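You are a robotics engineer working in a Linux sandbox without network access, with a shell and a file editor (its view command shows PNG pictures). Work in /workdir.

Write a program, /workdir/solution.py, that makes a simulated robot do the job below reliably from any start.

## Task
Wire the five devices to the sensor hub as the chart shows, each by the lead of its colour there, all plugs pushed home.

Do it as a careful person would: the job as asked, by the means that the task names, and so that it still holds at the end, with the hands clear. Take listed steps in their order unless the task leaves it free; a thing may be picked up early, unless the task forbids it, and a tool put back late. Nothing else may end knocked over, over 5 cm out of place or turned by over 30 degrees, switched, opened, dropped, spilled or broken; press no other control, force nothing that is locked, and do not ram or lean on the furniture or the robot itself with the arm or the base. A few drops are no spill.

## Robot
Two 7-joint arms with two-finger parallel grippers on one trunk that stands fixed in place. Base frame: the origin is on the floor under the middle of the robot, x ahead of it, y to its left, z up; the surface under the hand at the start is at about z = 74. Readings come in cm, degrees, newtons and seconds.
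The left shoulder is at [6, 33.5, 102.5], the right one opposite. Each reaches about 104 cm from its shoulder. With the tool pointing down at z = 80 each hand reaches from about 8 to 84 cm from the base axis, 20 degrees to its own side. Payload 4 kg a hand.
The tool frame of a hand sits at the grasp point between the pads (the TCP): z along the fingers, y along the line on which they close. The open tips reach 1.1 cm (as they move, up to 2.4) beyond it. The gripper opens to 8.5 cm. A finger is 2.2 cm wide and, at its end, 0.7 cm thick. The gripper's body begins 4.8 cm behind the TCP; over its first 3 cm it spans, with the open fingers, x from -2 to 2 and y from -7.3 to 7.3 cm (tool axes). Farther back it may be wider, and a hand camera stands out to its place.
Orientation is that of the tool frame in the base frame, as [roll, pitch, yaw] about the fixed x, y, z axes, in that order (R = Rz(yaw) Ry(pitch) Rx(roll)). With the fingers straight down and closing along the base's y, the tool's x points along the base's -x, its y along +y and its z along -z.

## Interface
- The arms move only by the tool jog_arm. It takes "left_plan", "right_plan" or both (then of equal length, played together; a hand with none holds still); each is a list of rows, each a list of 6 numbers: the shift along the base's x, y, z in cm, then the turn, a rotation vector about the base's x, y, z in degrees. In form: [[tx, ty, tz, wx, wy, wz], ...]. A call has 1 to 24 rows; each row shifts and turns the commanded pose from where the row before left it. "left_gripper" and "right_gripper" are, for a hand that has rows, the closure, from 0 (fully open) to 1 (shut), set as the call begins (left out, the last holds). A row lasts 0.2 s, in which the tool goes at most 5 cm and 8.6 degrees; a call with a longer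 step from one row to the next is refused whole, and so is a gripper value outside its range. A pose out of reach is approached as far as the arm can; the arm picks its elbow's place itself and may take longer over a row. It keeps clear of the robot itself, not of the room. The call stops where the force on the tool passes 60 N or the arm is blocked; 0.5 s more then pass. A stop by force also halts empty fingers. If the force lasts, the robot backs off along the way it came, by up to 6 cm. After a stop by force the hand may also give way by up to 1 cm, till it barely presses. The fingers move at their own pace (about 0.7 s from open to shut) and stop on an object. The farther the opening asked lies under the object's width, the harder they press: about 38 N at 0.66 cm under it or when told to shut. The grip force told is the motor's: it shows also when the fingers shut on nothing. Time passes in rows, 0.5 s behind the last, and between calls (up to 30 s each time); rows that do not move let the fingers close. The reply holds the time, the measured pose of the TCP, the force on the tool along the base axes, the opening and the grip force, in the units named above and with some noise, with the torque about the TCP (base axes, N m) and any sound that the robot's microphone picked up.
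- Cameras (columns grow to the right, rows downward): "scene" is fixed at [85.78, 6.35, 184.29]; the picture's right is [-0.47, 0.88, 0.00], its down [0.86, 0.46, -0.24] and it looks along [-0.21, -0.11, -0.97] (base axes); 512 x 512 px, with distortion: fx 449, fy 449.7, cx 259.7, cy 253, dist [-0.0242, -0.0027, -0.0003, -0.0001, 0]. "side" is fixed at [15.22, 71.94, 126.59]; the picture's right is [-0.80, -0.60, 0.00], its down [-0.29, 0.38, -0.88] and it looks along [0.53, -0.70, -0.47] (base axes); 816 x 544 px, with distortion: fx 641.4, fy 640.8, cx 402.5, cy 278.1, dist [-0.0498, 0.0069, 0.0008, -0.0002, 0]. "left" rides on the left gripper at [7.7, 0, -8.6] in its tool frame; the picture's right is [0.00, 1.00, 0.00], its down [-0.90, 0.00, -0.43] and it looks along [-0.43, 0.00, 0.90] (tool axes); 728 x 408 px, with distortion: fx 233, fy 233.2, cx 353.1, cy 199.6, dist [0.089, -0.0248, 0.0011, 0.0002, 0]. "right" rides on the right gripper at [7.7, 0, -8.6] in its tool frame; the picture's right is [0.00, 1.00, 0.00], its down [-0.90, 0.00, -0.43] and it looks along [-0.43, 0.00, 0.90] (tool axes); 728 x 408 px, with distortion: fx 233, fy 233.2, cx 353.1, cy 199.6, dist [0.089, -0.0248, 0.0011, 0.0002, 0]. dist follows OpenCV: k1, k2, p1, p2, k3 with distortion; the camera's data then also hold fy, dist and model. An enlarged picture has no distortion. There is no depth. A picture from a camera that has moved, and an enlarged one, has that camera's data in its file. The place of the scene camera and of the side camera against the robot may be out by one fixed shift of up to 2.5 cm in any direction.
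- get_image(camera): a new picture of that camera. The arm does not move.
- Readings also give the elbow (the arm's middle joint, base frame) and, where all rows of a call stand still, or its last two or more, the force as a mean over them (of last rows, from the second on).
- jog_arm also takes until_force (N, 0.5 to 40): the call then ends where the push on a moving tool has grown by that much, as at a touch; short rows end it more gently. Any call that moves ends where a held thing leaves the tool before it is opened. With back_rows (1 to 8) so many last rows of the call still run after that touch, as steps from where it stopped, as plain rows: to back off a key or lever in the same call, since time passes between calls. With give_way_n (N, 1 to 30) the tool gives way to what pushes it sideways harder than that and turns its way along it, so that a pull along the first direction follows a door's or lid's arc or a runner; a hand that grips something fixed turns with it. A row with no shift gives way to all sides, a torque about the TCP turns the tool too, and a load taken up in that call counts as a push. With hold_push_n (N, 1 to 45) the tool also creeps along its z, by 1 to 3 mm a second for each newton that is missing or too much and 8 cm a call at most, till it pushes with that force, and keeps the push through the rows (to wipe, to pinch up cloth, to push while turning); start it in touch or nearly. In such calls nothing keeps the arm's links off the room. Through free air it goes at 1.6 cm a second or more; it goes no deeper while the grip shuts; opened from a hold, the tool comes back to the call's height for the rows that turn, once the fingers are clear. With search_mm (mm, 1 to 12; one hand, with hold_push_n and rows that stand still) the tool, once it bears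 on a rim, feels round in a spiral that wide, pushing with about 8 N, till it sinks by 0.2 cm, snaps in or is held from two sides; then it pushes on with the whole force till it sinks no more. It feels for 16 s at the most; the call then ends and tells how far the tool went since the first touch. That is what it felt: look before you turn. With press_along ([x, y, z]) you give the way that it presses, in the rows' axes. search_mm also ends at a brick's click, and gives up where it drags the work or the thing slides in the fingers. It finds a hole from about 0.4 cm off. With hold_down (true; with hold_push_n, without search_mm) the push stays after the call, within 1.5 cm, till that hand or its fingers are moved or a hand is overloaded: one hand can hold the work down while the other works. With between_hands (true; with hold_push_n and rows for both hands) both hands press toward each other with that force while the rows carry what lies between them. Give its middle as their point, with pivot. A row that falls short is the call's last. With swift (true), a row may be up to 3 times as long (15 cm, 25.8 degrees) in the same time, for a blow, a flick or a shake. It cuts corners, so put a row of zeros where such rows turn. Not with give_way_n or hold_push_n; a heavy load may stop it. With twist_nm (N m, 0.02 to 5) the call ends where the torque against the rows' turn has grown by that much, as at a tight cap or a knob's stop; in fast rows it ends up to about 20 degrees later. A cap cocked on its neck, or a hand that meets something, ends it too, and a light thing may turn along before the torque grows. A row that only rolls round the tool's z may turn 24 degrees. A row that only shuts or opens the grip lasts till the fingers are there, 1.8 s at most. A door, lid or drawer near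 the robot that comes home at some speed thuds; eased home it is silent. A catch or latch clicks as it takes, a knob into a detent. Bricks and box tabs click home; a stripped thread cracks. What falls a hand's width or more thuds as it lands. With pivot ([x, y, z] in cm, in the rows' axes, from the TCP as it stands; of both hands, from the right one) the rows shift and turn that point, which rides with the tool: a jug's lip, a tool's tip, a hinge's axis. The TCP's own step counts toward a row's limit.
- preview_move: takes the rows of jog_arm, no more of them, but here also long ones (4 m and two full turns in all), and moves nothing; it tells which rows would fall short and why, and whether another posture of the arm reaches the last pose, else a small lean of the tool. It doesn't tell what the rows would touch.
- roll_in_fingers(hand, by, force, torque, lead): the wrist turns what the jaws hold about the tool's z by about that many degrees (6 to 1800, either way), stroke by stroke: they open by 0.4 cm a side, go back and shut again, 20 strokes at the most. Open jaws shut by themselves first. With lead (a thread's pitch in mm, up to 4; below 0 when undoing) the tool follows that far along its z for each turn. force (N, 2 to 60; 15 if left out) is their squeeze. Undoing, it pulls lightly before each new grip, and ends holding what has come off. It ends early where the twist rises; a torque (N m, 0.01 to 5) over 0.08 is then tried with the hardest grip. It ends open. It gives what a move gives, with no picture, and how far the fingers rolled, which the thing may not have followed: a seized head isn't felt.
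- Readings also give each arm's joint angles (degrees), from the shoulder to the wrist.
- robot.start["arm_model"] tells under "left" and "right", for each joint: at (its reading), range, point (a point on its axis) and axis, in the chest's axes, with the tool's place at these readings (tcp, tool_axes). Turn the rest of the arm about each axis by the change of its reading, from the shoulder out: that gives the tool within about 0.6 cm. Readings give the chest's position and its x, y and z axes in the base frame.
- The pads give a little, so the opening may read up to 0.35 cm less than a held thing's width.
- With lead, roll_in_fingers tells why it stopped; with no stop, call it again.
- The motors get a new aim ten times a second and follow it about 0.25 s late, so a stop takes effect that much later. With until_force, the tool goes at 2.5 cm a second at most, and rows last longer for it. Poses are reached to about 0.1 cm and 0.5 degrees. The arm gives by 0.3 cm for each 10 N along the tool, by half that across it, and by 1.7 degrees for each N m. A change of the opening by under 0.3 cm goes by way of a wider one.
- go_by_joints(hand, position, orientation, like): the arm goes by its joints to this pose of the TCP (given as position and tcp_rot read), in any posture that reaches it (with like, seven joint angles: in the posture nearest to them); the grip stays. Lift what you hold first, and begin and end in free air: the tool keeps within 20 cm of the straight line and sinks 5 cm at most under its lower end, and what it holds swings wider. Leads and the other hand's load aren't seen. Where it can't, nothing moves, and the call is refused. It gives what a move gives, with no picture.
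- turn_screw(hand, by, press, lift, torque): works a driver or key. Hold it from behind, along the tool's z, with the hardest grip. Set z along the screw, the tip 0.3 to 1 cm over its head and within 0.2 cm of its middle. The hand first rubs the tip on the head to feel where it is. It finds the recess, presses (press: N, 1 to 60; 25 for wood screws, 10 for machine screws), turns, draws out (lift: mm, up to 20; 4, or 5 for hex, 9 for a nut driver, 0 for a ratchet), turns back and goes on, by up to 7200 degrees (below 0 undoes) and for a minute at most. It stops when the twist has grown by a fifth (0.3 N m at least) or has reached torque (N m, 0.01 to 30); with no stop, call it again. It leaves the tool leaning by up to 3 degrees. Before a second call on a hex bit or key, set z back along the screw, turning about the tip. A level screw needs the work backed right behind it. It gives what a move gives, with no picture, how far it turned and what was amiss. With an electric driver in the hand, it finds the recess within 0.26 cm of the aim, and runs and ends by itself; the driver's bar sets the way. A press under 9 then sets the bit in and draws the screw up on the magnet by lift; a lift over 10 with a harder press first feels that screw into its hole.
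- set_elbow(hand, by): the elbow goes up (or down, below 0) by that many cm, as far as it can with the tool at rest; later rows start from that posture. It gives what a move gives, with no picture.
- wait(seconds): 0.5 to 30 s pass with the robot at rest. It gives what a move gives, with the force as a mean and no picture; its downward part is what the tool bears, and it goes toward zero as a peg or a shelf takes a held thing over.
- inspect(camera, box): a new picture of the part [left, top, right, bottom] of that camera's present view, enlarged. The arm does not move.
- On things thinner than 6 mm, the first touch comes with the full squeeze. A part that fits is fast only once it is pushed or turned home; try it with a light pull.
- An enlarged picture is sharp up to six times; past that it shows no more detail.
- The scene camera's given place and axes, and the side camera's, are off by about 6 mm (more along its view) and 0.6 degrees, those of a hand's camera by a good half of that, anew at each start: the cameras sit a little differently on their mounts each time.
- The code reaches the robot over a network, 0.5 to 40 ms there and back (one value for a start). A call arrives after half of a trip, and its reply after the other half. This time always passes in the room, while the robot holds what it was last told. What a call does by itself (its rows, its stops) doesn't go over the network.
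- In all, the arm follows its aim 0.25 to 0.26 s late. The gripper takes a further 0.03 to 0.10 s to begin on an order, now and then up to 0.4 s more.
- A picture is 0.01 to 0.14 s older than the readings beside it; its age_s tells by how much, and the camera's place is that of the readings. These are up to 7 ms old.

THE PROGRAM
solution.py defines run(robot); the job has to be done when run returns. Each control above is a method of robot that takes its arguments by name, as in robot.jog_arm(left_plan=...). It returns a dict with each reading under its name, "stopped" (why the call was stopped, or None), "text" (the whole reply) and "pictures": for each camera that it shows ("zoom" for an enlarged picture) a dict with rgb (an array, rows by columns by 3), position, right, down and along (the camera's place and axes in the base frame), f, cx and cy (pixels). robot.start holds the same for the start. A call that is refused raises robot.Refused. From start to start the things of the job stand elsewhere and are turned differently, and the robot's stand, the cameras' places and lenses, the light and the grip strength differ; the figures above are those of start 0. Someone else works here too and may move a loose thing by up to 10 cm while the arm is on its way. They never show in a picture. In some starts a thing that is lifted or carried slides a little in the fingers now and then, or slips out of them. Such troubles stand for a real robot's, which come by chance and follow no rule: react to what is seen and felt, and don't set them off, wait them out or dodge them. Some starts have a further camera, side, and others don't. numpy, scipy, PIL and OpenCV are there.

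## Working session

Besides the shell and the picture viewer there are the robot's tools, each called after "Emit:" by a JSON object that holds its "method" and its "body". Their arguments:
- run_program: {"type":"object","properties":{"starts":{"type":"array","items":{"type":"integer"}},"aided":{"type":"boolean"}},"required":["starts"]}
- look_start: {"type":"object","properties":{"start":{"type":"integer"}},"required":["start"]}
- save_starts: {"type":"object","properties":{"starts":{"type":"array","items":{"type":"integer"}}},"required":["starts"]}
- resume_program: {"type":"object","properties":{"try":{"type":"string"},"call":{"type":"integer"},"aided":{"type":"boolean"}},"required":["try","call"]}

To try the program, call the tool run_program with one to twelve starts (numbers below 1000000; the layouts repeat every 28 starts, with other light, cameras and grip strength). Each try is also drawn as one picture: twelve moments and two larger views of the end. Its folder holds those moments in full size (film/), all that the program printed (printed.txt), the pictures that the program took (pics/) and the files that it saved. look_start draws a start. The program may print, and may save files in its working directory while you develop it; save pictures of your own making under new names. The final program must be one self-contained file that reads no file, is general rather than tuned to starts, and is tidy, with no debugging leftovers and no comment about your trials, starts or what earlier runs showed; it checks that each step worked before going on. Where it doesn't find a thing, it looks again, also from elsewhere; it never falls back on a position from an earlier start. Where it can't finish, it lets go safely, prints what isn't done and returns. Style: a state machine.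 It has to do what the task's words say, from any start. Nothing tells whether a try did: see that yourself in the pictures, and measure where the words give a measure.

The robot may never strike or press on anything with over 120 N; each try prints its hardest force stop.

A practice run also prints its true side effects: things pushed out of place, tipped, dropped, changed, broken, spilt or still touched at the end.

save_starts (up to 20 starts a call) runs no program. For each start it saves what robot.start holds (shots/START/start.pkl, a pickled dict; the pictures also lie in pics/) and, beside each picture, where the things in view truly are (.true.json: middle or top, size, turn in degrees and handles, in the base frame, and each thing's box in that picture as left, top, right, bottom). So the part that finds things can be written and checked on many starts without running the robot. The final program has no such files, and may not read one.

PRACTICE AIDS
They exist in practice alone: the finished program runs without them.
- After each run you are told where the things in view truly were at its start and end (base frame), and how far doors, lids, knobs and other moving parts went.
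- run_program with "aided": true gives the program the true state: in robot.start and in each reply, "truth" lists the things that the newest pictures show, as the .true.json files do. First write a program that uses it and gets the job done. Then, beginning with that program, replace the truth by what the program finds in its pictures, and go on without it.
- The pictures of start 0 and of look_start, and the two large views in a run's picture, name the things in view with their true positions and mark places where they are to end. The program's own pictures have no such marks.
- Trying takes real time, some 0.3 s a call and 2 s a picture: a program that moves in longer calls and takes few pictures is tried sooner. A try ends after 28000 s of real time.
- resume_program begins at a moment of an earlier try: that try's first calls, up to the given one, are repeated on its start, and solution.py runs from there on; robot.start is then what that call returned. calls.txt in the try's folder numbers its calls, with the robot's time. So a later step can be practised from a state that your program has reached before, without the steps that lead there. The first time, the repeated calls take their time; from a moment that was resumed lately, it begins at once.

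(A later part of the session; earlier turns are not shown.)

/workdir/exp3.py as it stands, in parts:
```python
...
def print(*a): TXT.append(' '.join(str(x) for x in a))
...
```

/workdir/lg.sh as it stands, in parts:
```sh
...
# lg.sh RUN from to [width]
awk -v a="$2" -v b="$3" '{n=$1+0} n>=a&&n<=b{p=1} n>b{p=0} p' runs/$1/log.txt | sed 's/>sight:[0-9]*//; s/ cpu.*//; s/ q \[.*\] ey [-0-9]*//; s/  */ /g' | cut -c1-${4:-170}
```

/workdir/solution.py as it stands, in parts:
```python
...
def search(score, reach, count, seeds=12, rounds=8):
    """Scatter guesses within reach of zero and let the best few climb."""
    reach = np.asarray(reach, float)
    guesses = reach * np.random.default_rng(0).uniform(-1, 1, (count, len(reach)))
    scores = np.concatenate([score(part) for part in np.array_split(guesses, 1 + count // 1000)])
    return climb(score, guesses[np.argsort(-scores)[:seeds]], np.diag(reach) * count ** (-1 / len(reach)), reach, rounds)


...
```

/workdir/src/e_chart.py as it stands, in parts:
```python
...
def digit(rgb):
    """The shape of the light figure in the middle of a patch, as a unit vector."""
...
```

Emit:
{"method": "run_program", "body": {"starts": [11,26,4,1], "aided": true}}

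```text
start 11: the program ran to its end; ended at 299 s after 181 calls; force stops 0; side effects: none; picture: runs/033_start11/film.png
truly, at the start (base frame, cm): grey lead middle [69.0, -27.7, 74.3]; grey plug middle [51.7, -25.5, 74.7], turned -175.0 degrees; grey plug middle [86.2, -30.0, 74.7], turned -172.0 degrees; black lead middle [60.3, -38.6, 74.3]; black plug middle [42.9, -38.9, 74.7], turned -165.0 degrees; black plug middle [77.7, -38.2, 74.7], turned -165.0 degrees; yellow lead middle [74.2, 28.1, 74.3]; yellow plug middle [57.0, 30.4, 74.7], turned -158.0 degrees; yellow plug middle [91.1, 24.3, 74.7], turned -170.0 degrees; green lead middle [69.9, -33.9, 74.3]; green plug middle [52.5, -33.1, 74.7], turned -169.0 degrees; green plug middle [87.2, -34.8, 74.7], turned -169.0 degrees; orange lead middle [77.1, 37.8, 74.3]; orange plug middle [59.7, 38.2, 74.7], turned -169.0 degrees; orange plug middle [94.5, 37.3, 74.7], turned -160.0 degrees
truly, at the end (base frame, cm): grey lead middle [62.0, -28.3, 74.3]; grey plug middle [44.6, -29.2, 74.7], turned 179.0 degrees; grey plug middle [79.4, -28.3, 74.7], turned -179.0 degrees; black lead middle [60.6, -37.6, 74.3]; black plug middle [43.3, -38.7, 74.7], turned 176.0 degrees; black plug middle [78.0, -37.2, 74.7], turned -174.0 degrees; yellow lead middle [66.0, 31.9, 74.3]; yellow plug middle [48.8, 34.6, 74.7], turned 176.0 degrees; yellow plug middle [83.1, 28.4, 74.7], turned 173.0 degrees; green lead middle [62.5, -32.8, 74.3]; green plug middle [45.1, -33.3, 74.7], turned -173.0 degrees; green plug middle [79.9, -32.7, 74.7], turned -178.0 degrees; orange lead middle [69.1, 38.7, 74.3]; orange plug middle [51.7, 37.6, 74.7], turned -176.0 degrees; orange plug middle [86.4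, 38.9, 74.7], turned -177.0 degrees
43 60 yellow before 18.1 after [(np.float64(9.9), 4, 75), (np.float64(44.2), -2, 75)]
62 94 green before 13.7 after [(np.float64(6.2), 0, 75), (np.float64(41.0), 0, 75)]
81 126 black before 4.0 after [(np.float64(4.4), 0, 75), (np.float64(39.1), 2, 75)]
101 162 pick: a move was stopped: stopped in row 8 (right hand): the held thing left the tool; the commanded pose is now the measured one
125 202 grey before 12.4 after [(np.float64(5.7), -2, 75), (np.float64(40.5), -1, 75)]
141 231 pick: a move was stopped: stopped in row 8 (left hand): the held thing left the tool; the commanded pose is now the measured one
158 262 pick: a move was stopped: stopped in row 8 (left hand): the held thing left the tool; the commanded pose is now the measured one
181 299 orange before 20.7 after [(np.float64(12.8), 0, 75), (np.float64(47.5), 1, 75)]
181 299 end: filled 0 setbacks 3

start 26: the program ran to its end; ended at 200 s after 119 calls; force stops 0; side effects: none; picture: runs/033_start26/film.png
truly, at the start (base frame, cm): grey lead middle [61.6, -24.2, 74.3]; grey plug middle [44.3, -25.4, 74.7], turned -164.0 degrees; grey plug middle [79.0, -23.0, 74.7], turned -161.0 degrees; black lead middle [55.4, -38.7, 74.3]; black plug middle [38.7, -33.7, 74.7], turned 177.0 degrees; black plug middle [72.0, -43.7, 74.7], turned 177.0 degrees; yellow lead middle [57.3, 37.6, 74.3]; yellow plug middle [39.9, 37.6, 74.7], turned -168.0 degrees; yellow plug middle [74.7, 37.7, 74.7], turned -158.0 degrees; green lead middle [68.4, -29.8, 74.3]; green plug middle [51.0, -30.0, 74.7], turned -166.0 degrees; green plug middle [85.8, -29.5, 74.7], turned -166.0 degrees; orange lead middle [69.5, 40.8, 74.3]; orange plug middle [52.3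, 43.6, 74.7], turned -177.0 degrees; orange plug middle [86.7, 38.1, 74.7], turned -167.0 degrees; wiring chart middle [76.9, 2.6, 87.3], turned -97.0 degrees
truly, at the end (base frame, cm): grey lead middle [57.7, -23.1, 74.3]; grey plug middle [40.3, -23.9, 74.7], turned -176.0 degrees; grey plug middle [75.0, -21.9, 74.7], turned -172.0 degrees; black lead middle [53.6, -41.1, 74.5]; black plug middle [36.3, -39.8, 74.7], turned 92.0 degrees; black plug middle [70.6, -45.1, 74.7], turned -102.0 degrees; yellow lead middle [57.5, 38.3, 74.3]; yellow plug middle [40.1, 38.0, 74.7], turned -174.0 degrees; yellow plug middle [74.9, 38.6, 74.7], turned 175.0 degrees; green lead middle [60.3, -28.9, 74.3]; green plug middle [42.9, -29.6, 74.7], turned -170.0 degrees; green plug middle [77.7, -28.0, 74.7], turned -180.0 degrees; orange lead middle [61.9, 42.8, 74.3]; orange plug middle [44.5, 44.3, 74.7], turned -179.0 degrees; orange plug middle [79.2, 40.8, 74.7], turned 174.0 degrees; wiring chart middle [76.9, 2.6, 87.3], turned -97.0 degrees
40 52 yellow before 6.0 after [(np.float64(6.2), 0, 75), (np.float64(41.0), 1, 75)]
59 86 green before 17.2 after [(np.float64(9.1), -1, 75), (np.float64(43.8), 2, 75)]
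79 124 black before 4.9 after [(np.float64(2.4), -6, 75), (np.float64(36.7), -12, 75)]
99 163 grey before 10.5 after [(np.float64(6.4), 1, 75), (np.float64(41.1), 3, 75)]
119 200 orange before 18.4 after [(np.float64(10.6), 1, 75), (np.float64(45.3), -3, 75)]
119 200 end: filled 0 setbacks 0

start 4: the program ran to its end; ended at 188 s after 116 calls; force stops 0; side effects: none; picture: runs/033_start4/film.png
truly, at the start (base frame, cm): grey lead middle [71.4, -18.8, 74.3]; grey plug middle [54.1, -20.4, 74.7], turned -170.0 degrees; grey plug middle [88.7, -16.9, 74.7], turned -153.0 degrees; black lead middle [82.0, -29.8, 74.3]; black plug middle [65.5, -35.5, 74.7], turned -147.0 degrees; black plug middle [98.4, -24.2, 74.7], turned -145.0 degrees; yellow lead middle [77.3, 36.9, 74.3]; yellow plug middle [59.9, 37.0, 74.7], turned -168.0 degrees; yellow plug middle [94.7, 36.7, 74.7], turned -159.0 degrees; green lead middle [67.5, -29.8, 74.3]; green plug middle [50.1, -29.7, 74.7], turned -169.0 degrees; green plug middle [84.9, -30.0, 74.8], turned 1.0 degrees; orange lead middle [75.4, 43.8, 74.3]; orange plug middle [58.0, 44.0, 74.7], turned -169.0 degrees; orange plug middle [92.8, 43.5, 74.7], turned -159.0 degrees
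truly, at the end (base frame, cm): grey lead middle [67.4, -20.7, 74.3]; grey plug middle [50.6, -25.2, 74.7], turned -162.0 degrees; grey plug middle [84.3, -16.9, 74.7], turned -168.0 degrees; black lead middle [75.1, -31.4, 74.3]; black plug middle [58.5, -36.7, 74.7], turned -174.0 degrees; black plug middle [91.7, -26.4, 74.7], turned -156.0 degrees; yellow lead middle [69.4, 39.5, 74.3]; yellow plug middle [52.0, 38.8, 74.7], turned -162.0 degrees; yellow plug middle [86.7, 38.9, 74.7], turned 177.0 degrees; green lead middle [67.2, -29.1, 74.3]; green plug middle [49.8, -29.2, 74.7], turned -175.0 degrees; green plug middle [84.5, -27.5, 74.7], turned 162.0 degrees; orange lead middle [72.0, 44.2, 74.3]; orange plug middle [54.6, 45.0, 74.7], turned -178.0 degrees; orange plug middle [89.4, 43.5, 74.7], turned -156.0 degrees
39 54 yellow before 16.0 after [(np.float64(8.1), 2, 75), (np.float64(42.8), 2, 75)]
58 88 green before 6.3 after [(np.float64(5.9), 0, 75), (np.float64(40.7), 0, 75)]
77 119 black before 21.8 after [(np.float64(14.6), -1, 75), (np.float64(47.8), 9, 75)]
96 154 grey before 10.2 after [(np.float64(6.7), -5, 75), (np.float64(40.4), 3, 75)]
116 188 orange before 14.1 after [(np.float64(10.7), 1, 75), (np.float64(45.5), -1, 75)]
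116 188 end: filled 0 setbacks 0

start 1: the program ran to its end; ended at 230 s after 134 calls; force stops 0; side effects: none; picture: runs/033_start1/film.png
truly, at the start (base frame, cm): grey lead middle [57.5, -36.5, 74.3]; grey plug middle [40.1, -36.3, 74.7], turned -169.0 degrees; grey plug middle [74.9, -36.8, 74.7], turned -166.0 degrees; black lead middle [55.6, -56.5, 74.3]; black plug middle [38.5, -60.1, 74.7], turned -155.0 degrees; black plug middle [72.6, -52.9, 74.7], turned -154.0 degrees; yellow lead middle [66.7, 23.7, 74.3]; yellow plug middle [49.4, 23.0, 74.7], turned -134.0 degrees; yellow plug middle [84.1, 24.5, 74.7], turned -125.0 degrees; green lead middle [71.4, -41.2, 74.3]; green plug middle [54.1, -42.9, 74.7], turned -161.0 degrees; green plug middle [88.8, -39.5, 74.7], turned -161.0 degrees; orange lead middle [70.4, 20.4, 74.5]; orange plug middle [56.3, 29.9, 74.8], turned -72.0 degrees; orange plug middle [86.9, 16.8, 74.7], turned -170.0 degrees; wiring chart middle [80.2, -11.1, 87.3], turned -86.0 degrees
truly, at the end (base frame, cm): grey lead middle [57.4, -37.0, 74.3]; grey plug middle [40.0, -38.2, 74.7], turned -170.0 degrees; grey plug middle [74.8, -36.1, 74.7], turned -174.0 degrees; black lead middle [55.0, -56.8, 74.3]; black plug middle [38.3, -61.8, 74.7], turned -167.0 degrees; black plug middle [71.8, -52.4, 74.7], turned -165.0 degrees; yellow lead middle [60.3, 23.6, 74.3]; yellow plug middle [42.9, 23.3, 74.7], turned 159.0 degrees; yellow plug middle [77.7, 23.0, 74.7], turned -172.0 degrees; green lead middle [62.8, -40.2, 74.3]; green plug middle [45.6, -42.7, 74.7], turned -173.0 degrees; green plug middle [80.1, -38.8, 74.7], turned -168.0 degrees; orange lead middle [63.9, 25.3, 74.5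]; orange plug middle [48.0, 32.4, 74.7], turned 64.0 degrees; orange plug middle [80.4, 19.8, 74.7], turned -83.0 degrees; parts bin middle [88.5, 53.0, 80.2], turned -90.0 degrees
35 63 pick: a move was stopped: stopped in row 7 (left hand): the held thing left the tool; the commanded pose is now the measured one
58 101 yellow before 15.7 after [(np.float64(9.0), 0, 75), (np.float64(43.8), 0, 75)]
77 134 green before 20.2 after [(np.float64(11.7), 0, 75), (np.float64(46.2), 4, 75)]
96 165 black before 4.6 after [(np.float64(4.4), -2, 75), (np.float64(37.9), 8, 75)]
115 199 grey before 6.3 after [(np.float64(6.1), -2, 75), (np.float64(40.9), 0, 75)]
134 230 orange before 21.3 after [(np.float64(14.1), 1, 75), (np.float64(46.5), -11, 75)]
134 230 end: filled 0 setbacks 1
```

```bash
cd /workdir; for r in 033_start11 033_start1; do grep -E "pick:[0-9]+>close|pick:96[0-9] |!!!|room|lower:[0-9]+ " runs/$r/log.txt | sed 's/>sight:[0-9]*//; s/ cpu.*//; s/ q \[.*\] ey [-0-9]*//; s/  */ /g' | cut -c1-130 | grep -v "room 0" | grep -E "close|96[0-9]|!!!"; echo; done; grep -c "held thing left" runs/0{17,19,24,25}_start11/log.txt runs/027_start123/log.txt runs/0*_start39/log.txt 2>/dev/null
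```

```text
38 jog 54.0 pick:958>close:1222 L [55.6, 32.19, 76.58] op 1.74 F [0, -1, 0] 
39 jog 56.2 pick:962 L [60.34, 31.64, 98.7] op 1.74 F [0, 0, 0] 
!!! yellow before 18.1 after [(np.float64(9.9), 4, 75), (np.float64(44.2), -2, 75)]
57 jog 87.4 pick:958>close:1222 R [50.81, -33.0, 76.44] op 1.70 F [0, 0, 1] 
58 jog 89.6 pick:962 R [56.11, -33.17, 98.48] op 1.70 F [0, 0, -1] 
!!! green before 13.7 after [(np.float64(6.2), 0, 75), (np.float64(41.0), 0, 75)]
76 jog 119.9 pick:958>close:1222 R [41.38, -39.11, 76.62] op 1.73 F [0, 0, 2] 
77 jog 122.1 pick:962 R [54.24, -38.81, 98.49] op 1.73 F [-1, 0, 0] 
!!! black before 4.0 after [(np.float64(4.4), 0, 75), (np.float64(39.1), 2, 75)]
100 jog 160.1 pick:958>close:1222 R [50.04, -27.24, 76.53] op 1.72 F [0, 0, 1] 
101 jog 162.3 pick:962 R [56.38, -27.59, 98.66] op 0.00 F [0, 0, -1] stopped in row 8 (right hand): the held thing left the tool; 
!!! pick: a move was stopped: stopped in row 8 (right hand): the held thing left the tool; the commanded pose is now the measured 
120 jog 195.0 pick:958>close:1222 R [49.67, -27.39, 76.61] op 1.71 F [-1, 0, 1] 
121 jog 197.2 pick:962 R [56.17, -27.81, 98.58] op 1.71 F [-1, 0, 0] 
!!! grey before 12.4 after [(np.float64(5.7), -2, 75), (np.float64(40.5), -1, 75)]
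140 jog 228.8 pick:958>close:1222 L [58.14, 38.21, 76.51] op 1.73 F [1, 0, 0] 
141 jog 231.0 pick:962 L [63.03, 38.09, 98.63] op 0.00 F [0, 0, 1] stopped in row 8 (left hand): the held thing left the tool; the
!!! pick: a move was stopped: stopped in row 8 (left hand): the held thing left the tool; the commanded pose is now the measured o
157 jog 259.5 pick:958>close:1222 L [57.81, 37.99, 76.57] op 1.75 F [0, 0, 1] 
158 jog 261.6 pick:962 L [62.46, 37.75, 97.51] op 0.01 F [0, 0, 1] stopped in row 8 (left hand): the held thing left the tool; the
!!! pick: a move was stopped: stopped in row 8 (left hand): the held thing left the tool; the commanded pose is now the measured o
176 jog 292.6 pick:958>close:1222 L [57.92, 37.84, 76.56] op 1.73 F [-1, 0, 0] 
177 jog 294.7 pick:962 L [62.85, 37.6, 98.55] op 1.73 F [0, 0, 0] 
!!! orange before 20.7 after [(np.float64(12.8), 0, 75), (np.float64(47.5), 1, 75)]
!!! end: filled 0 setbacks 3

34 jog 61.5 pick:958>close:1222 L [47.66, 23.03, 76.46] op 1.77 F [0, 1, 1] 
35 jog 63.4 pick:962 L [51.56, 22.96, 95.08] op 0.00 F [-1, -1, 1] stopped in row 7 (left hand): the held thing left the tool; the
!!! pick: a move was stopped: stopped in row 7 (left hand): the held thing left the tool; the commanded pose is now the measured o
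53 jog 94.3 pick:958>close:1222 L [47.9, 22.74, 76.63] op 1.73 F [0, 0, 0] 
54 jog 96.5 pick:962 L [52.96, 22.82, 98.71] op 1.73 F [0, 0, 0] 
!!! yellow before 15.7 after [(np.float64(9.0), 0, 75), (np.float64(43.8), 0, 75)]
72 jog 127.2 pick:958>close:1222 R [52.58, -43.15, 76.52] op 1.72 F [0, 0, 0] 
73 jog 129.4 pick:962 R [57.55, -42.66, 98.4] op 1.72 F [-1, 0, 1] 
!!! green before 20.2 after [(np.float64(11.7), 0, 75), (np.float64(46.2), 4, 75)]
91 jog 158.2 pick:958>close:1222 R [37.11, -60.48, 76.54] op 1.72 F [0, 1, 1] 
92 jog 160.3 pick:962 R [49.96, -59.49, 98.53] op 1.72 F [0, 0, 0] 
!!! black before 4.6 after [(np.float64(4.4), -2, 75), (np.float64(37.9), 8, 75)]
110 jog 192.4 pick:958>close:1222 R [38.38, -36.36, 76.55] op 1.73 F [0, 0, 0] 
111 jog 194.6 pick:962 R [51.18, -37.67, 98.51] op 1.73 F [0, 1, 0] 
!!! grey before 6.3 after [(np.float64(6.1), -2, 75), (np.float64(40.9), 0, 75)]
129 jog 222.9 pick:958>close:1222 L [53.56, 31.91, 76.45] op 1.71 F [0, -1, 0] 
130 jog 225.1 pick:962 L [58.08, 29.6, 98.63] op 1.71 F [0, 1, 0] 
!!! orange before 21.3 after [(np.float64(14.1), 1, 75), (np.float64(46.5), -11, 75)]
!!! end: filled 0 setbacks 1

runs/025_start11/log.txt:0
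runs/027_start123/log.txt:0
runs/019_start39/log.txt:2
```

```bash
cd /workdir && cat src/*.py > solution.py && cat > tidy.py <<'EOF'
import ast, re
src = open('solution.py').read(); tree = ast.parse(src)
names = [n.id for n in ast.walk(tree) if isinstance(n, ast.Name) and isinstance(n.ctx, ast.Load)]
attrs = [n.attr for n in ast.walk(tree) if isinstance(n, ast.Attribute) and isinstance(n.ctx, ast.Load)]
used = set(names) | set(attrs)
for n in ast.walk(tree):
    if isinstance(n, (ast.FunctionDef, ast.ClassDef)) and n.name not in used and not n.name.startswith('__'): print('unused def', n.name)
    if isinstance(n, ast.alias) and (n.asname or n.name) not in used: print('unused import', n.name)
    if isinstance(n, ast.Attribute) and isinstance(n.ctx, ast.Store) and n.attr not in used: print('unused attr', n.attr)
    if isinstance(n, ast.Name) and isinstance(n.ctx, ast.Store) and n.id not in used and n.id != '_': print('unused name', n.id, n.lineno)
    if isinstance(n, ast.FunctionDef):
        loads = {m.id for m in ast.walk(n) if isinstance(m, ast.Name) and isinstance(m.ctx, ast.Load)}
        for m in ast.walk(n):
            if isinstance(m, ast.Name) and isinstance(m.ctx, ast.Store) and m.id not in loads and m.id != '_': print('unused local', n.name, m.id, m.lineno)
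        for a in n.args.args:
            if a.arg not in loads and a.arg != 'self': print('unused arg', n.name, a.arg)
print(len(src.splitlines()), 'lines, longest', max(map(len, src.splitlines())))
print([l.strip() for l in src.splitlines() if re.search(r'truth|open\(|pickle|TODO|trial|debug|start \d', l)])
print(*[l.strip() for l in src.splitlines() if '#' in l and '-----' not in l], sep='\n')
EOF
python tidy.py; python -c "import solution; print(solution.run)"; cp solution.py final_a.py; md5sum solution.py
```

```text
unused local digit labels 615
unused name labels 615
1361 lines, longest 129
[]
# The board: rings of the hub's ports and of the devices, from the top of the middle port's ring.
# Its blocks as (least x, most x, middle y, half width, top): the plate, the hub and the devices.
# A plug, measured back from the tip of its pin.
ENTERED, HOME_DEPTH = 0.45, 1.25      # how far the tip is in its socket
# The grip for plugging in: the plug leans from the fingers towards the hand's camera.
# The grip for picking up, across the collar; and corners of the gripper at its opening, finger tips first.
with suppress(Setback):     # near its top, the elbow's height says little about its place
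# One end of a lead: its socket's ring, the hand that plugs it in, the azimuth that this hand faces,
# and the azimuth of the socket's open side, away from the other leads.
self.grips = {}          # for each hand that holds a plug, that plug in the tool's frame
self.picker = None       # the hand that holds its plug by the collar
self.filled = set()      # the rings whose plugs are home
if angle:       # a curled cable holds the plug aslant
<function run at 0x7f0ee4ea2c00>
e0fde67c4a47dbbe8c9c1676a3536f0d  solution.py
```

```bash
cd /workdir && sed -i 's/_, labels, boxes, middles = cv2.connectedComponentsWithStats(\(.*\))$/boxes, middles = cv2.connectedComponentsWithStats(\1)[2:]/' src/e_chart.py && grep -n connectedComp src/e_chart.py && cat src/*.py > solution.py && python tidy.py | head -3 && python - <<'EOF'
import numpy as np, cv2, solution
img = np.zeros((50, 50, 3), np.uint8); cv2.putText(img, '3', (15, 38), 0, 1.1, (255, 255, 255), 4)
print(solution.digit(img).shape)
EOF
cp solution.py final_a.py; md5sum solution.py
cat > verify.py <<'EOF'
"""verify.py < text of a run_program reply: checks 'truly, at the end' against the chart."""
import re, sys, numpy as np
WANT = dict(grey=((10, 20, 82.0), (0, 0, 79.8)), black=((10, 10, 82.0), (0, 8.4, 79.8)), yellow=((10, 0, 80.6), (0, -8.4, 79.8)),
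            green=((10, -10, 81.2), (0, 4.2, 79.8)), orange=((10, -20, 81.0), (0, -4.2, 79.8)))
EOF
ls runs/033_start1 runs/028_start124 | head -40
```

```text
72:    boxes, middles = cv2.connectedComponentsWithStats(cv2.morphologyEx(mask, cv2.MORPH_OPEN, np.ones((3, 3))))[2:]
1361 lines, longest 129
[]
# The board: rings of the hub's ports and of the devices, from the top of the middle port's ring.
(180,)
a4ee7296a5d943393736e177ce4875b5  solution.py
runs/028_start124:
calls.txt
film
film.png
log.pkl
log.txt
pics
printed.txt
solution.py

runs/033_start1:
calls.txt
film
film.png
log.pkl
log.txt
pics
printed.txt
solution.py
```

Emit:
{"method": "run_program", "body": {"starts": [136,137,138,139,140,141,142,143,144,145,146,147]}}

```text
start 136: the program ran to its end; ended at 596 s after 382 calls; force stops 0; side effects: none; picture: runs/034_start136/film.png
truly, at the start (base frame, cm): grey lead middle [69.5, -26.2, 74.3]; grey plug middle [52.3, -28.8, 74.7], turned -159.0 degrees; grey plug middle [86.7, -23.6, 74.7], turned -156.0 degrees; black lead middle [82.5, -38.2, 74.3]; black plug middle [65.3, -41.1, 74.7], turned -114.0 degrees; black plug middle [99.6, -35.3, 74.7], turned -126.0 degrees; yellow lead middle [75.8, 35.0, 74.3]; yellow plug middle [58.4, 35.5, 74.7], turned -171.0 degrees; yellow plug middle [93.1, 33.3, 74.7], turned -179.0 degrees; green lead middle [71.4, -37.5, 74.4]; green plug middle [54.1, -36.4, 74.7], turned -123.0 degrees; green plug middle [88.8, -38.5, 74.8], turned -2.0 degrees; orange lead middle [76.6, 36.2, 74.7]; orange plug middle [60.2, 30.4, 74.7], turned 112.0 degrees; orange plug middle [93.7, 39.6, 74.7], turned -80.0 degrees
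truly, at the end (base frame, cm): grey lead middle [64.8, 12.6, 85.6]; grey plug middle [67.9, 22.4, 82.0], turned 71.0 degrees; grey plug middle [57.9, 2.5, 79.8], turned -21.0 degrees; black lead middle [65.8, 11.1, 83.6]; black plug middle [67.9, 12.5, 82.0], turned 55.0 degrees; black plug middle [57.9, 10.9, 79.8], turned -4.0 degrees; yellow lead middle [63.7, -4.4, 85.4]; yellow plug middle [57.9, -5.9, 79.8], turned -80.0 degrees; yellow plug middle [67.9, 2.5, 80.6], turned -35.0 degrees; green lead middle [65.1, 2.4, 85.0]; green plug middle [57.9, 6.7, 79.8], turned 79.0 degrees; green plug middle [67.9, -7.5, 81.2], turned 16.0 degrees; orange lead middle [65.8, -9.5, 85.1]; orange plug middle [67.9, -17.5, 81.0], turned -10.0 degrees; orange plug middle [57.8, -1.7, 79.8], turned -38.0 degrees; wiring chart middle [91.9, 3.6, 87.3], turned -72.0 degrees
pick: a move was stopped: stopped in row 7 (left hand): the held thing left the tool; the commanded pose is now the measured one

start 137: the program ran to its end; ended at 567 s after 369 calls; force stops 0; side effects: none; picture: runs/034_start137/film.png
truly, at the start (base frame, cm): grey lead middle [65.0, -31.9, 74.5]; grey plug middle [47.7, -30.4, 74.7], turned 128.0 degrees; grey plug middle [82.3, -33.4, 74.7], turned -68.0 degrees; black lead middle [74.8, -45.1, 74.3]; black plug middle [57.5, -46.4, 74.7], turned -162.0 degrees; black plug middle [92.2, -43.7, 74.7], turned -162.0 degrees; yellow lead middle [65.6, 24.2, 74.3]; yellow plug middle [48.2, 24.9, 74.7], turned -170.0 degrees; yellow plug middle [83.0, 23.4, 74.7], turned -161.0 degrees; green lead middle [67.3, -32.4, 74.5]; green plug middle [50.3, -35.7, 74.7], turned -84.0 degrees; green plug middle [83.7, -26.7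, 74.7], turned 107.0 degrees; orange lead middle [75.7, 34.9, 74.3]; orange plug middle [58.4, 33.7, 74.7], turned -164.0 degrees; orange plug middle [93.1, 36.1, 74.7], turned -154.0 degrees; wiring chart middle [82.4, -2.2, 87.3], turned -101.0 degrees
truly, at the end (base frame, cm): grey lead middle [60.1, 7.5, 85.8]; grey plug middle [62.9, 17.4, 82.0], turned 68.0 degrees; grey plug middle [53.0, -2.4, 79.8], turned -10.0 degrees; black lead middle [60.8, 6.0, 83.6]; black plug middle [62.9, 7.5, 82.0], turned 55.0 degrees; black plug middle [52.9, 5.9, 79.8], turned -4.0 degrees; yellow lead middle [58.7, -9.5, 85.5]; yellow plug middle [52.8, -10.9, 79.8], turned -80.0 degrees; yellow plug middle [62.8, -2.5, 80.6], turned -39.0 degrees; green lead middle [60.1, -2.8, 85.4]; green plug middle [52.9, 1.7, 79.8], turned 19.0 degrees; green plug middle [62.9, -12.5, 81.2], turned 75.0 degrees; orange lead middle [60.6, -15.1, 84.6]; orange plug middle [62.9, -22.5, 81.0], turned -70.0 degrees; orange plug middle [52.8, -6.7, 79.8], turned -11.0 degrees; wiring chart middle [82.4, -2.2, 87.3], turned -101.0 degrees

start 138: the program ran to its end; ended at 596 s after 384 calls; force stops 0; side effects: none; picture: runs/034_start138/film.png
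truly, at the start (base frame, cm): grey lead middle [61.6, -24.2, 74.3]; grey plug middle [44.3, -25.4, 74.7], turned -164.0 degrees; grey plug middle [79.0, -23.0, 74.7], turned -161.0 degrees; black lead middle [55.4, -38.7, 74.3]; black plug middle [38.7, -33.7, 74.7], turned 177.0 degrees; black plug middle [72.0, -43.7, 74.7], turned 177.0 degrees; yellow lead middle [57.3, 37.6, 74.3]; yellow plug middle [39.9, 37.6, 74.7], turned -168.0 degrees; yellow plug middle [74.7, 37.7, 74.7], turned -158.0 degrees; green lead middle [68.4, -29.8, 74.3]; green plug middle [51.0, -30.0, 74.7], turned -166.0 degrees; green plug middle [85.8, -29.5, 74.7], turned -166.0 degrees; orange lead middle [69.5, 40.8, 74.3]; orange plug middle [52.3, 43.6, 74.7], turned -177.0 degrees; orange plug middle [86.7, 38.1, 74.7], turned -167.0 degrees; wiring chart middle [76.9, 2.6, 87.3], turned -97.0 degrees
truly, at the end (base frame, cm): grey lead middle [54.6, 17.8, 85.5]; grey plug middle [57.9, 27.4, 82.0], turned 69.0 degrees; grey plug middle [47.8, 7.6, 79.8], turned -6.0 degrees; black lead middle [55.8, 16.0, 83.7]; black plug middle [57.9, 17.5, 82.0], turned 55.0 degrees; black plug middle [47.8, 15.9, 79.8], turned -6.0 degrees; yellow lead middle [53.8, 0.8, 85.7]; yellow plug middle [47.8, -0.9, 79.8], turned -80.0 degrees; yellow plug middle [57.9, 7.5, 80.6], turned -38.0 degrees; green lead middle [55.0, 7.3, 85.0]; green plug middle [47.8, 11.7, 79.8], turned 90.0 degrees; green plug middle [57.9, -2.5, 81.2], turned 18.0 degrees; orange lead middle [55.5, -5.1, 84.5]; orange plug middle [57.9, -12.5, 81.0], turned -71.0 degrees; orange plug middle [47.8, 3.3, 79.8], turned -9.0 degrees; wiring chart middle [76.9, 2.6, 87.3], turned -97.0 degrees

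start 139: the program ran to its end; ended at 622 s after 401 calls; force stops 0; side effects: none; picture: runs/034_start139/film.png
truly, at the start (base frame, cm): grey lead middle [53.6, -16.9, 74.4]; grey plug middle [36.3, -16.0, 74.7], turned -108.0 degrees; grey plug middle [70.6, -19.2, 74.8], turned -14.0 degrees; black lead middle [55.2, -30.4, 74.3]; black plug middle [37.8, -31.3, 74.7], turned -164.0 degrees; black plug middle [72.6, -29.6, 74.7], turned -164.0 degrees; yellow lead middle [54.3, 44.9, 74.3]; yellow plug middle [36.9, 45.1, 74.7], turned -169.0 degrees; yellow plug middle [71.7, 44.6, 74.7], turned -159.0 degrees; green lead middle [64.2, -16.8, 74.4]; green plug middle [46.9, -14.7, 74.8], turned -4.0 degrees; green plug middle [81.4, -19.3, 74.7], turned -118.0 degrees; orange lead middle [64.0, 49.4, 74.3]; orange plug middle [46.7, 47.3, 74.7], turned -161.0 degrees; orange plug middle [81.3, 51.5, 74.7], turned -151.0 degrees; wiring chart middle [75.6, 9.3, 87.3], turned -82.0 degrees
truly, at the end (base frame, cm): grey lead middle [49.9, 22.7, 85.4]; grey plug middle [52.9, 32.5, 82.0], turned -51.0 degrees; grey plug middle [42.9, 12.5, 79.8], turned 121.0 degrees; black lead middle [50.7, 21.1, 83.6]; black plug middle [52.9, 22.5, 82.0], turned 55.0 degrees; black plug middle [42.9, 20.9, 79.8], turned -5.0 degrees; yellow lead middle [48.9, 5.7, 85.5]; yellow plug middle [42.9, 4.1, 79.8], turned -80.0 degrees; yellow plug middle [52.9, 12.5, 80.6], turned -37.0 degrees; green lead middle [49.9, 12.4, 84.6]; green plug middle [42.9, 16.7, 79.8], turned 110.0 degrees; green plug middle [52.9, 2.5, 81.2], turned 13.0 degrees; orange lead middle [50.8, -0.1, 84.6]; orange plug middle [52.9, -7.5, 81.0], turned -70.0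 degrees; orange plug middle [42.9, 8.3, 79.8], turned 1.0 degrees; wiring chart middle [75.6, 9.3, 87.3], turned -82.0 degrees

start 140: the program ran to its end; ended at 559 s after 365 calls; force stops 0; side effects: none; picture: runs/034_start140/film.png
truly, at the start (base frame, cm): grey lead middle [69.1, -31.7, 74.3]; grey plug middle [51.9, -34.2, 74.7], turned -159.0 degrees; grey plug middle [86.3, -29.2, 74.7], turned -156.0 degrees; black lead middle [76.6, -35.8, 74.3]; black plug middle [59.3, -37.5, 74.7], turned -161.0 degrees; black plug middle [93.9, -34.2, 74.7], turned -161.0 degrees; yellow lead middle [60.4, 30.2, 74.3]; yellow plug middle [43.1, 29.3, 74.7], turned -165.0 degrees; yellow plug middle [77.8, 31.1, 74.7], turned -155.0 degrees; green lead middle [64.9, -41.9, 74.3]; green plug middle [47.8, -45.4, 74.7], turned -155.0 degrees; green plug middle [81.9, -38.4, 74.7], turned -155.0 degrees; orange lead middle [71.2, 35.8, 74.3]; orange plug middle [53.9, 33.4, 74.7], turned -160.0 degrees; orange plug middle [88.4, 38.2, 74.7], turned -150.0 degrees; wiring chart middle [77.6, 4.8, 87.3], turned -90.0 degrees
truly, at the end (base frame, cm): grey lead middle [59.5, 7.7, 85.7]; grey plug middle [62.9, 17.4, 82.0], turned 69.0 degrees; grey plug middle [52.8, -2.5, 79.8], turned -9.0 degrees; black lead middle [60.9, 6.1, 83.6]; black plug middle [62.9, 7.5, 82.0], turned 53.0 degrees; black plug middle [52.9, 5.9, 79.8], turned 4.0 degrees; yellow lead middle [58.9, -9.2, 85.7]; yellow plug middle [52.9, -10.9, 79.8], turned -81.0 degrees; yellow plug middle [62.9, -2.5, 80.6], turned -39.0 degrees; green lead middle [60.4, -2.7, 85.5]; green plug middle [52.9, 1.7, 79.8], turned 80.0 degrees; green plug middle [62.9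, -12.5, 81.2], turned 5.0 degrees; orange lead middle [60.5, -15.2, 84.1]; orange plug middle [62.9, -22.5, 81.0], turned -70.0 degrees; orange plug middle [52.9, -6.7, 79.8], turned -39.0 degrees; wiring chart middle [77.6, 4.8, 87.3], turned -90.0 degrees

start 141: the program ran to its end; ended at 584 s after 377 calls; force stops 0; side effects: none; picture: runs/034_start141/film.png
truly, at the start (base frame, cm): grey lead middle [57.5, -36.5, 74.3]; grey plug middle [40.1, -36.3, 74.7], turned -169.0 degrees; grey plug middle [74.9, -36.8, 74.7], turned -166.0 degrees; black lead middle [55.6, -56.5, 74.3]; black plug middle [38.5, -60.1, 74.7], turned -155.0 degrees; black plug middle [72.6, -52.9, 74.7], turned -154.0 degrees; yellow lead middle [66.7, 23.7, 74.3]; yellow plug middle [49.4, 23.0, 74.7], turned -134.0 degrees; yellow plug middle [84.1, 24.5, 74.7], turned -125.0 degrees; green lead middle [71.4, -41.2, 74.3]; green plug middle [54.1, -42.9, 74.7], turned -161.0 degrees; green plug middle [88.8, -39.5, 74.7], turned -161.0 degrees; orange lead middle [70.4, 20.4, 74.5]; orange plug middle [56.3, 29.9, 74.8], turned -72.0 degrees; orange plug middle [86.9, 16.8, 74.7], turned -170.0 degrees
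truly, at the end (base frame, cm): grey lead middle [54.8, 2.7, 85.7]; grey plug middle [57.9, 12.5, 82.0], turned 69.0 degrees; grey plug middle [47.9, -7.5, 79.8], turned -12.0 degrees; black lead middle [55.8, 1.1, 83.6]; black plug middle [57.9, 2.5, 82.0], turned 55.0 degrees; black plug middle [47.9, 0.9, 79.8], turned -1.0 degrees; yellow lead middle [54.1, -14.8, 84.9]; yellow plug middle [47.9, -15.9, 79.8], turned -100.0 degrees; yellow plug middle [57.9, -7.5, 80.6], turned -41.0 degrees; green lead middle [55.3, -7.6, 85.3]; green plug middle [47.9, -3.3, 79.8], turned 80.0 degrees; green plug middle [57.9, -17.5, 81.2], turned 5.0 degrees; orange lead middle [55.6, -20.1, 84.2]; orange plug middle [57.9, -27.5, 81.0], turned -73.0 degrees; orange plug middle [47.8, -11.7, 79.8], turned -17.0 degrees; wiring chart middle [80.2, -11.1, 87.3], turned -86.0 degrees
pick: a move was stopped: stopped in row 8 (left hand): the held thing left the tool; the commanded pose is now the measured one

start 142: the program ran to its end; ended at 595 s after 385 calls; force stops 0; side effects: none; picture: runs/034_start142/film.png
truly, at the start (base frame, cm): grey lead middle [70.6, -22.8, 74.3]; grey plug middle [53.2, -22.2, 74.7], turned -170.0 degrees; grey plug middle [88.0, -23.4, 74.7], turned -167.0 degrees; black lead middle [75.2, -36.3, 74.3]; black plug middle [58.0, -38.8, 74.7], turned -158.0 degrees; black plug middle [92.4, -33.7, 74.7], turned -158.0 degrees; yellow lead middle [72.1, 34.8, 74.3]; yellow plug middle [54.7, 35.6, 74.7], turned -170.0 degrees; yellow plug middle [89.5, 34.0, 74.7], turned -161.0 degrees; green lead middle [71.7, -30.8, 74.3]; green plug middle [54.3, -31.6, 74.7], turned -164.0 degrees; green plug middle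 [89.1, -29.9, 74.7], turned -164.0 degrees; orange lead middle [66.9, 48.1, 74.3]; orange plug middle [49.5, 48.7, 74.7], turned -169.0 degrees; orange plug middle [84.3, 47.6, 74.7], turned -160.0 degrees; wiring chart middle [80.3, 8.5, 87.3], turned -97.0 degrees
truly, at the end (base frame, cm): grey lead middle [59.6, 17.7, 85.4]; grey plug middle [62.9, 27.4, 82.0], turned 69.0 degrees; grey plug middle [52.9, 7.5, 79.8], turned -8.0 degrees; black lead middle [60.8, 16.1, 83.6]; black plug middle [62.8, 17.5, 82.0], turned 55.0 degrees; black plug middle [52.9, 15.9, 79.8], turned -7.0 degrees; yellow lead middle [58.8, 0.7, 85.6]; yellow plug middle [52.9, -0.9, 79.8], turned -81.0 degrees; yellow plug middle [62.8, 7.5, 80.7], turned -38.0 degrees; green lead middle [60.1, 7.3, 84.8]; green plug middle [52.9, 11.7, 79.8], turned 80.0 degrees; green plug middle [62.9, -2.5, 81.2], turned 21.0 degrees; orange lead middle [60.5, -5.1, 84.5]; orange plug middle [62.8, -12.5, 81.0], turned -70.0 degrees; orange plug middle [52.8, 3.3, 79.8], turned -11.0 degrees; wiring chart middle [80.3, 8.5, 87.3], turned -97.0 degrees

start 143: the program ran to its end; ended at 580 s after 373 calls; force stops 0; side effects: none; picture: runs/034_start143/film.png
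truly, at the start (base frame, cm): grey lead middle [64.6, -34.2, 74.5]; grey plug middle [47.5, -31.3, 74.8], turned -23.0 degrees; grey plug middle [81.8, -33.5, 74.7], turned 163.0 degrees; black lead middle [64.5, -44.2, 74.3]; black plug middle [47.1, -45.8, 74.7], turned -161.0 degrees; black plug middle [81.8, -42.6, 74.7], turned -161.0 degrees; yellow lead middle [57.4, 28.1, 74.3]; yellow plug middle [40.2, 25.9, 74.7], turned -160.0 degrees; yellow plug middle [74.7, 30.4, 74.7], turned -151.0 degrees; green lead middle [57.3, -33.5, 74.3]; green plug middle [40.3, -36.7, 74.7], turned -157.0 degrees; green plug middle [74.1, -29.0, 74.7], turned -158.0 degrees; orange lead middle [74.8, 34.4, 74.3]; orange plug middle [57.8, 38.1, 74.7], turned -180.0 degrees; orange plug middle [91.8, 30.7, 74.7], turned -171.0 degrees; wiring chart middle [79.1, 3.1, 87.3], turned -79.0 degrees
truly, at the end (base frame, cm): grey lead middle [54.6, 7.6, 85.6]; grey plug middle [57.9, 17.4, 82.0], turned 69.0 degrees; grey plug middle [47.9, -2.5, 79.8], turned -9.0 degrees; black lead middle [55.7, 6.1, 83.7]; black plug middle [57.8, 7.5, 82.0], turned 55.0 degrees; black plug middle [47.9, 5.9, 79.8], turned -4.0 degrees; yellow lead middle [53.8, -9.5, 85.4]; yellow plug middle [47.9, -10.9, 79.8], turned -85.0 degrees; yellow plug middle [57.9, -2.5, 80.6], turned -36.0 degrees; green lead middle [55.0, -2.6, 85.1]; green plug middle [47.8, 1.7, 79.9], turned 79.0 degrees; green plug middle [57.8, -12.5, 81.2], turned 19.0 degrees; orange lead middle [55.5, -15.1, 84.5]; orange plug middle [57.9, -22.5, 81.0], turned -70.0 degrees; orange plug middle [47.8, -6.7, 79.8], turned -16.0 degrees; wiring chart middle [79.1, 3.1, 87.3], turned -79.0 degrees

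start 144: the program ran to its end; ended at 582 s after 376 calls; force stops 0; side effects: none; picture: runs/034_start144/film.png
truly, at the start (base frame, cm): grey lead middle [71.4, -18.8, 74.3]; grey plug middle [54.1, -20.4, 74.7], turned -170.0 degrees; grey plug middle [88.7, -16.9, 74.7], turned -153.0 degrees; black lead middle [82.0, -29.8, 74.3]; black plug middle [65.5, -35.5, 74.7], turned -147.0 degrees; black plug middle [98.4, -24.2, 74.7], turned -145.0 degrees; yellow lead middle [77.3, 36.9, 74.3]; yellow plug middle [59.9, 37.0, 74.7], turned -168.0 degrees; yellow plug middle [94.7, 36.7, 74.7], turned -159.0 degrees; green lead middle [67.5, -29.8, 74.3]; green plug middle [50.1, -29.7, 74.7], turned -169.0 degrees; green plug middle [84.9, -30.0, 74.8], turned 1.0 degrees; orange lead middle [75.4, 43.7, 74.3]; orange plug middle [58.0, 44.0, 74.7], turned -169.0 degrees; orange plug middle [92.8, 43.5, 74.7], turned -159.0 degrees
truly, at the end (base frame, cm): grey lead middle [64.7, 17.7, 85.5]; grey plug middle [67.9, 27.4, 82.0], turned 69.0 degrees; grey plug middle [57.9, 7.5, 79.8], turned -4.0 degrees; black lead middle [65.8, 16.1, 83.6]; black plug middle [67.9, 17.5, 82.0], turned 55.0 degrees; black plug middle [57.9, 15.9, 79.8], turned -5.0 degrees; yellow lead middle [63.8, 0.7, 85.5]; yellow plug middle [57.9, -0.9, 79.8], turned -80.0 degrees; yellow plug middle [67.9, 7.5, 80.6], turned -39.0 degrees; green lead middle [65.2, 7.3, 85.0]; green plug middle [57.9, 11.7, 79.8], turned 80.0 degrees; green plug middle [67.9, -2.5, 81.2], turned 15.0 degrees; orange lead middle [65.7, -5.1, 84.4]; orange plug middle [67.9, -12.5, 81.0], turned -69.0 degrees; orange plug middle [57.9, 3.3, 79.8], turned -12.0 degrees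; wiring chart middle [88.7, 9.0, 87.3], turned -81.0 degrees

start 145: the program ran to its end; ended at 583 s after 369 calls; force stops 0; side effects: none; picture: runs/034_start145/film.png
truly, at the start (base frame, cm): grey lead middle [72.9, -24.0, 74.3]; grey plug middle [55.8, -25.3, 74.7], turned 171.0 degrees; grey plug middle [90.0, -20.9, 74.7], turned -171.0 degrees; black lead middle [79.0, -35.6, 74.3]; black plug middle [62.0, -38.9, 74.7], turned -173.0 degrees; black plug middle [96.1, -31.8, 74.7], turned -155.0 degrees; yellow lead middle [74.1, 33.4, 74.5]; yellow plug middle [57.1, 34.5, 74.8], turned -24.0 degrees; yellow plug middle [91.3, 35.6, 74.7], turned 145.0 degrees; green lead middle [67.5, -28.9, 74.3]; green plug middle [50.9, -32.0, 74.7], turned 175.0 degrees; green plug middle [81.9, -19.7, 74.8], turned 46.0 degrees; orange lead middle [65.2, 31.6, 74.3]; orange plug middle [48.2, 28.0, 74.7], turned -176.0 degrees; orange plug middle [81.9, 36.1, 74.7], turned -134.0 degrees
truly, at the end (base frame, cm): grey lead middle [64.7, 12.6, 85.6]; grey plug middle [67.9, 22.4, 82.0], turned 69.0 degrees; grey plug middle [57.9, 2.5, 79.8], turned -6.0 degrees; black lead middle [65.7, 11.0, 83.7]; black plug middle [67.9, 12.5, 82.0], turned 55.0 degrees; black plug middle [57.8, 10.8, 79.9], turned -4.0 degrees; yellow lead middle [63.7, -4.3, 85.6]; yellow plug middle [57.8, -5.9, 79.8], turned -80.0 degrees; yellow plug middle [67.9, 2.5, 80.6], turned -37.0 degrees; green lead middle [65.2, 2.3, 85.1]; green plug middle [57.9, 6.7, 79.8], turned 79.0 degrees; green plug middle [67.8, -7.6, 81.3], turned 8.0 degrees; orange lead middle [65.6, -10.1, 84.5]; orange plug middle [67.9, -17.5, 81.0], turned -70.0 degrees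; orange plug middle [57.8, -1.7, 79.8], turned -15.0 degrees; wiring chart middle [96.1, 8.3, 87.3], turned -88.0 degrees

start 146: the program ran to its end; ended at 607 s after 392 calls; force stops 0; side effects: none; picture: runs/034_start146/film.png
truly, at the start (base frame, cm): grey lead middle [77.2, -22.8, 74.3]; grey plug middle [59.9, -25.2, 74.7], turned -157.0 degrees; grey plug middle [94.5, -20.8, 74.7], turned -161.0 degrees; black lead middle [83.2, -30.5, 74.3]; black plug middle [66.4, -35.2, 74.7], turned -151.0 degrees; black plug middle [99.9, -25.8, 74.7], turned -151.0 degrees; yellow lead middle [66.5, 34.4, 74.3]; yellow plug middle [49.1, 33.5, 74.7], turned -171.0 degrees; yellow plug middle [83.9, 34.8, 74.7], turned -173.0 degrees; green lead middle [65.0, -21.6, 74.3]; green plug middle [48.6, -27.3, 74.7], turned -149.0 degrees; green plug middle [81.6, -16.0, 74.7], turned -153.0 degrees; orange lead middle [80.3, 40.5, 74.3]; orange plug middle [63.0, 42.0, 74.7], turned -173.0 degrees; orange plug middle [97.7, 39.0, 74.7], turned -163.0 degrees
truly, at the end (base frame, cm): grey lead middle [64.7, 17.6, 85.5]; grey plug middle [67.9, 27.4, 82.0], turned 69.0 degrees; grey plug middle [57.9, 7.5, 79.8], turned -6.0 degrees; black lead middle [65.9, 16.1, 83.6]; black plug middle [67.9, 17.5, 82.0], turned 55.0 degrees; black plug middle [57.9, 15.9, 79.8], turned -4.0 degrees; yellow lead middle [63.9, 0.6, 85.6]; yellow plug middle [57.9, -0.9, 79.8], turned -81.0 degrees; yellow plug middle [67.9, 7.5, 80.6], turned -34.0 degrees; green lead middle [65.1, 7.3, 84.8]; green plug middle [57.9, 11.7, 79.8], turned 80.0 degrees; green plug middle [67.9, -2.5, 81.2], turned 21.0 degrees; orange lead middle [65.6, -5.1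, 84.5]; orange plug middle [67.9, -12.5, 81.0], turned -71.0 degrees; orange plug middle [57.9, 3.3, 79.8], turned -10.0 degrees
pick: a move was stopped: stopped in row 7 (right hand): the held thing left the tool; the commanded pose is now the measured one

start 147: the program ran to its end; ended at 568 s after 373 calls; force stops 0; side effects: none; picture: runs/034_start147/film.png
truly, at the start (base frame, cm): grey lead middle [63.7, -30.3, 74.3]; grey plug middle [46.3, -30.1, 74.7], turned -168.0 degrees; grey plug middle [81.1, -30.5, 74.7], turned -165.0 degrees; black lead middle [75.1, -38.1, 74.3]; black plug middle [58.7, -43.7, 74.7], turned -96.0 degrees; black plug middle [91.5, -32.6, 74.7], turned 138.0 degrees; yellow lead middle [67.3, 31.7, 74.3]; yellow plug middle [50.1, 33.9, 74.7], turned -175.0 degrees; yellow plug middle [84.6, 29.4, 74.7], turned -166.0 degrees; green lead middle [68.4, -36.7, 74.5]; green plug middle [51.1, -35.9, 74.7], turned -158.0 degrees; green plug middle [85.6, -39.3, 74.8], turned -14.0 degrees; orange lead middle [72.0, 43.9, 74.3]; orange plug middle [54.6, 42.6, 74.7], turned -163.0 degrees; orange plug middle [89.4, 45.2, 74.7], turned -154.0 degrees
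truly, at the end (base frame, cm): grey lead middle [59.7, 12.7, 85.6]; grey plug middle [62.9, 22.4, 82.0], turned 70.0 degrees; grey plug middle [52.9, 2.5, 79.8], turned -6.0 degrees; black lead middle [60.8, 10.9, 83.6]; black plug middle [62.9, 12.5, 82.0], turned 55.0 degrees; black plug middle [52.9, 10.9, 79.8], turned -9.0 degrees; yellow lead middle [58.7, -4.4, 85.5]; yellow plug middle [52.9, -5.9, 79.8], turned -81.0 degrees; yellow plug middle [62.8, 2.5, 80.6], turned -36.0 degrees; green lead middle [60.2, 2.4, 85.1]; green plug middle [52.9, 6.7, 79.8], turned 80.0 degrees; green plug middle [62.9, -7.5, 81.2], turned 10.0 degrees; orange lead middle [60.7, -10.1, 84.4]; orange plug middle [62.9, -17.5, 81.0], turned -69.0 degrees; orange plug middle [52.9, -1.7, 79.8], turned -11.0 degrees; wiring chart middle [90.4, -0.4, 87.3], turned -99.0 degrees
```

View /workdir/runs/034_start141/film.png

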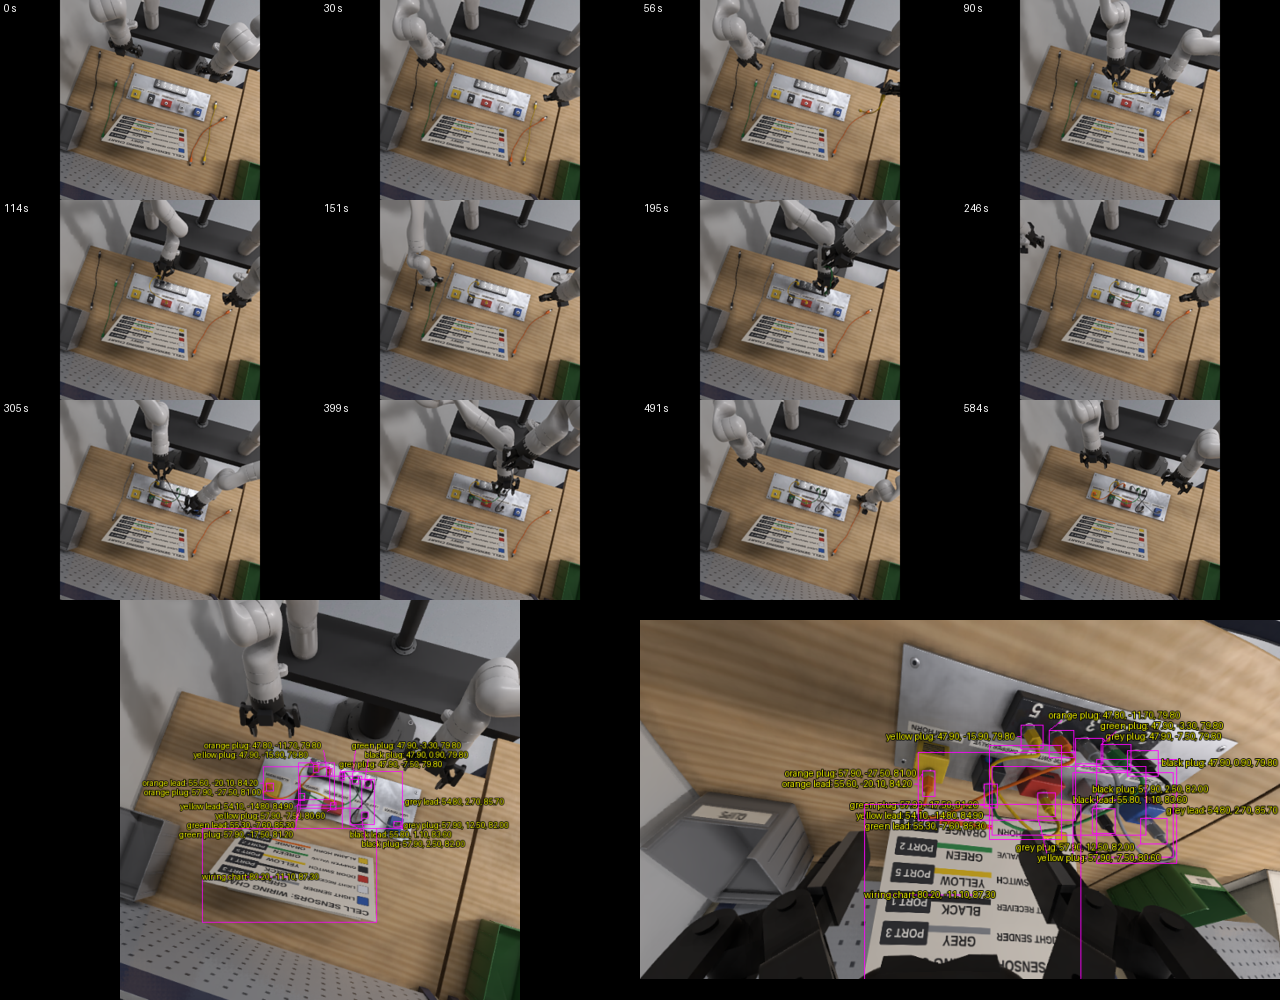

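```bash
cd /workdir && rm verify.py; ls runs/034_start141/film | tail -5; md5sum solution.py
```

```text
07_246s.png
08_305s.png
09_399s.png
10_491s.png
11_584s.png
a4ee7296a5d943393736e177ce4875b5  solution.py
```

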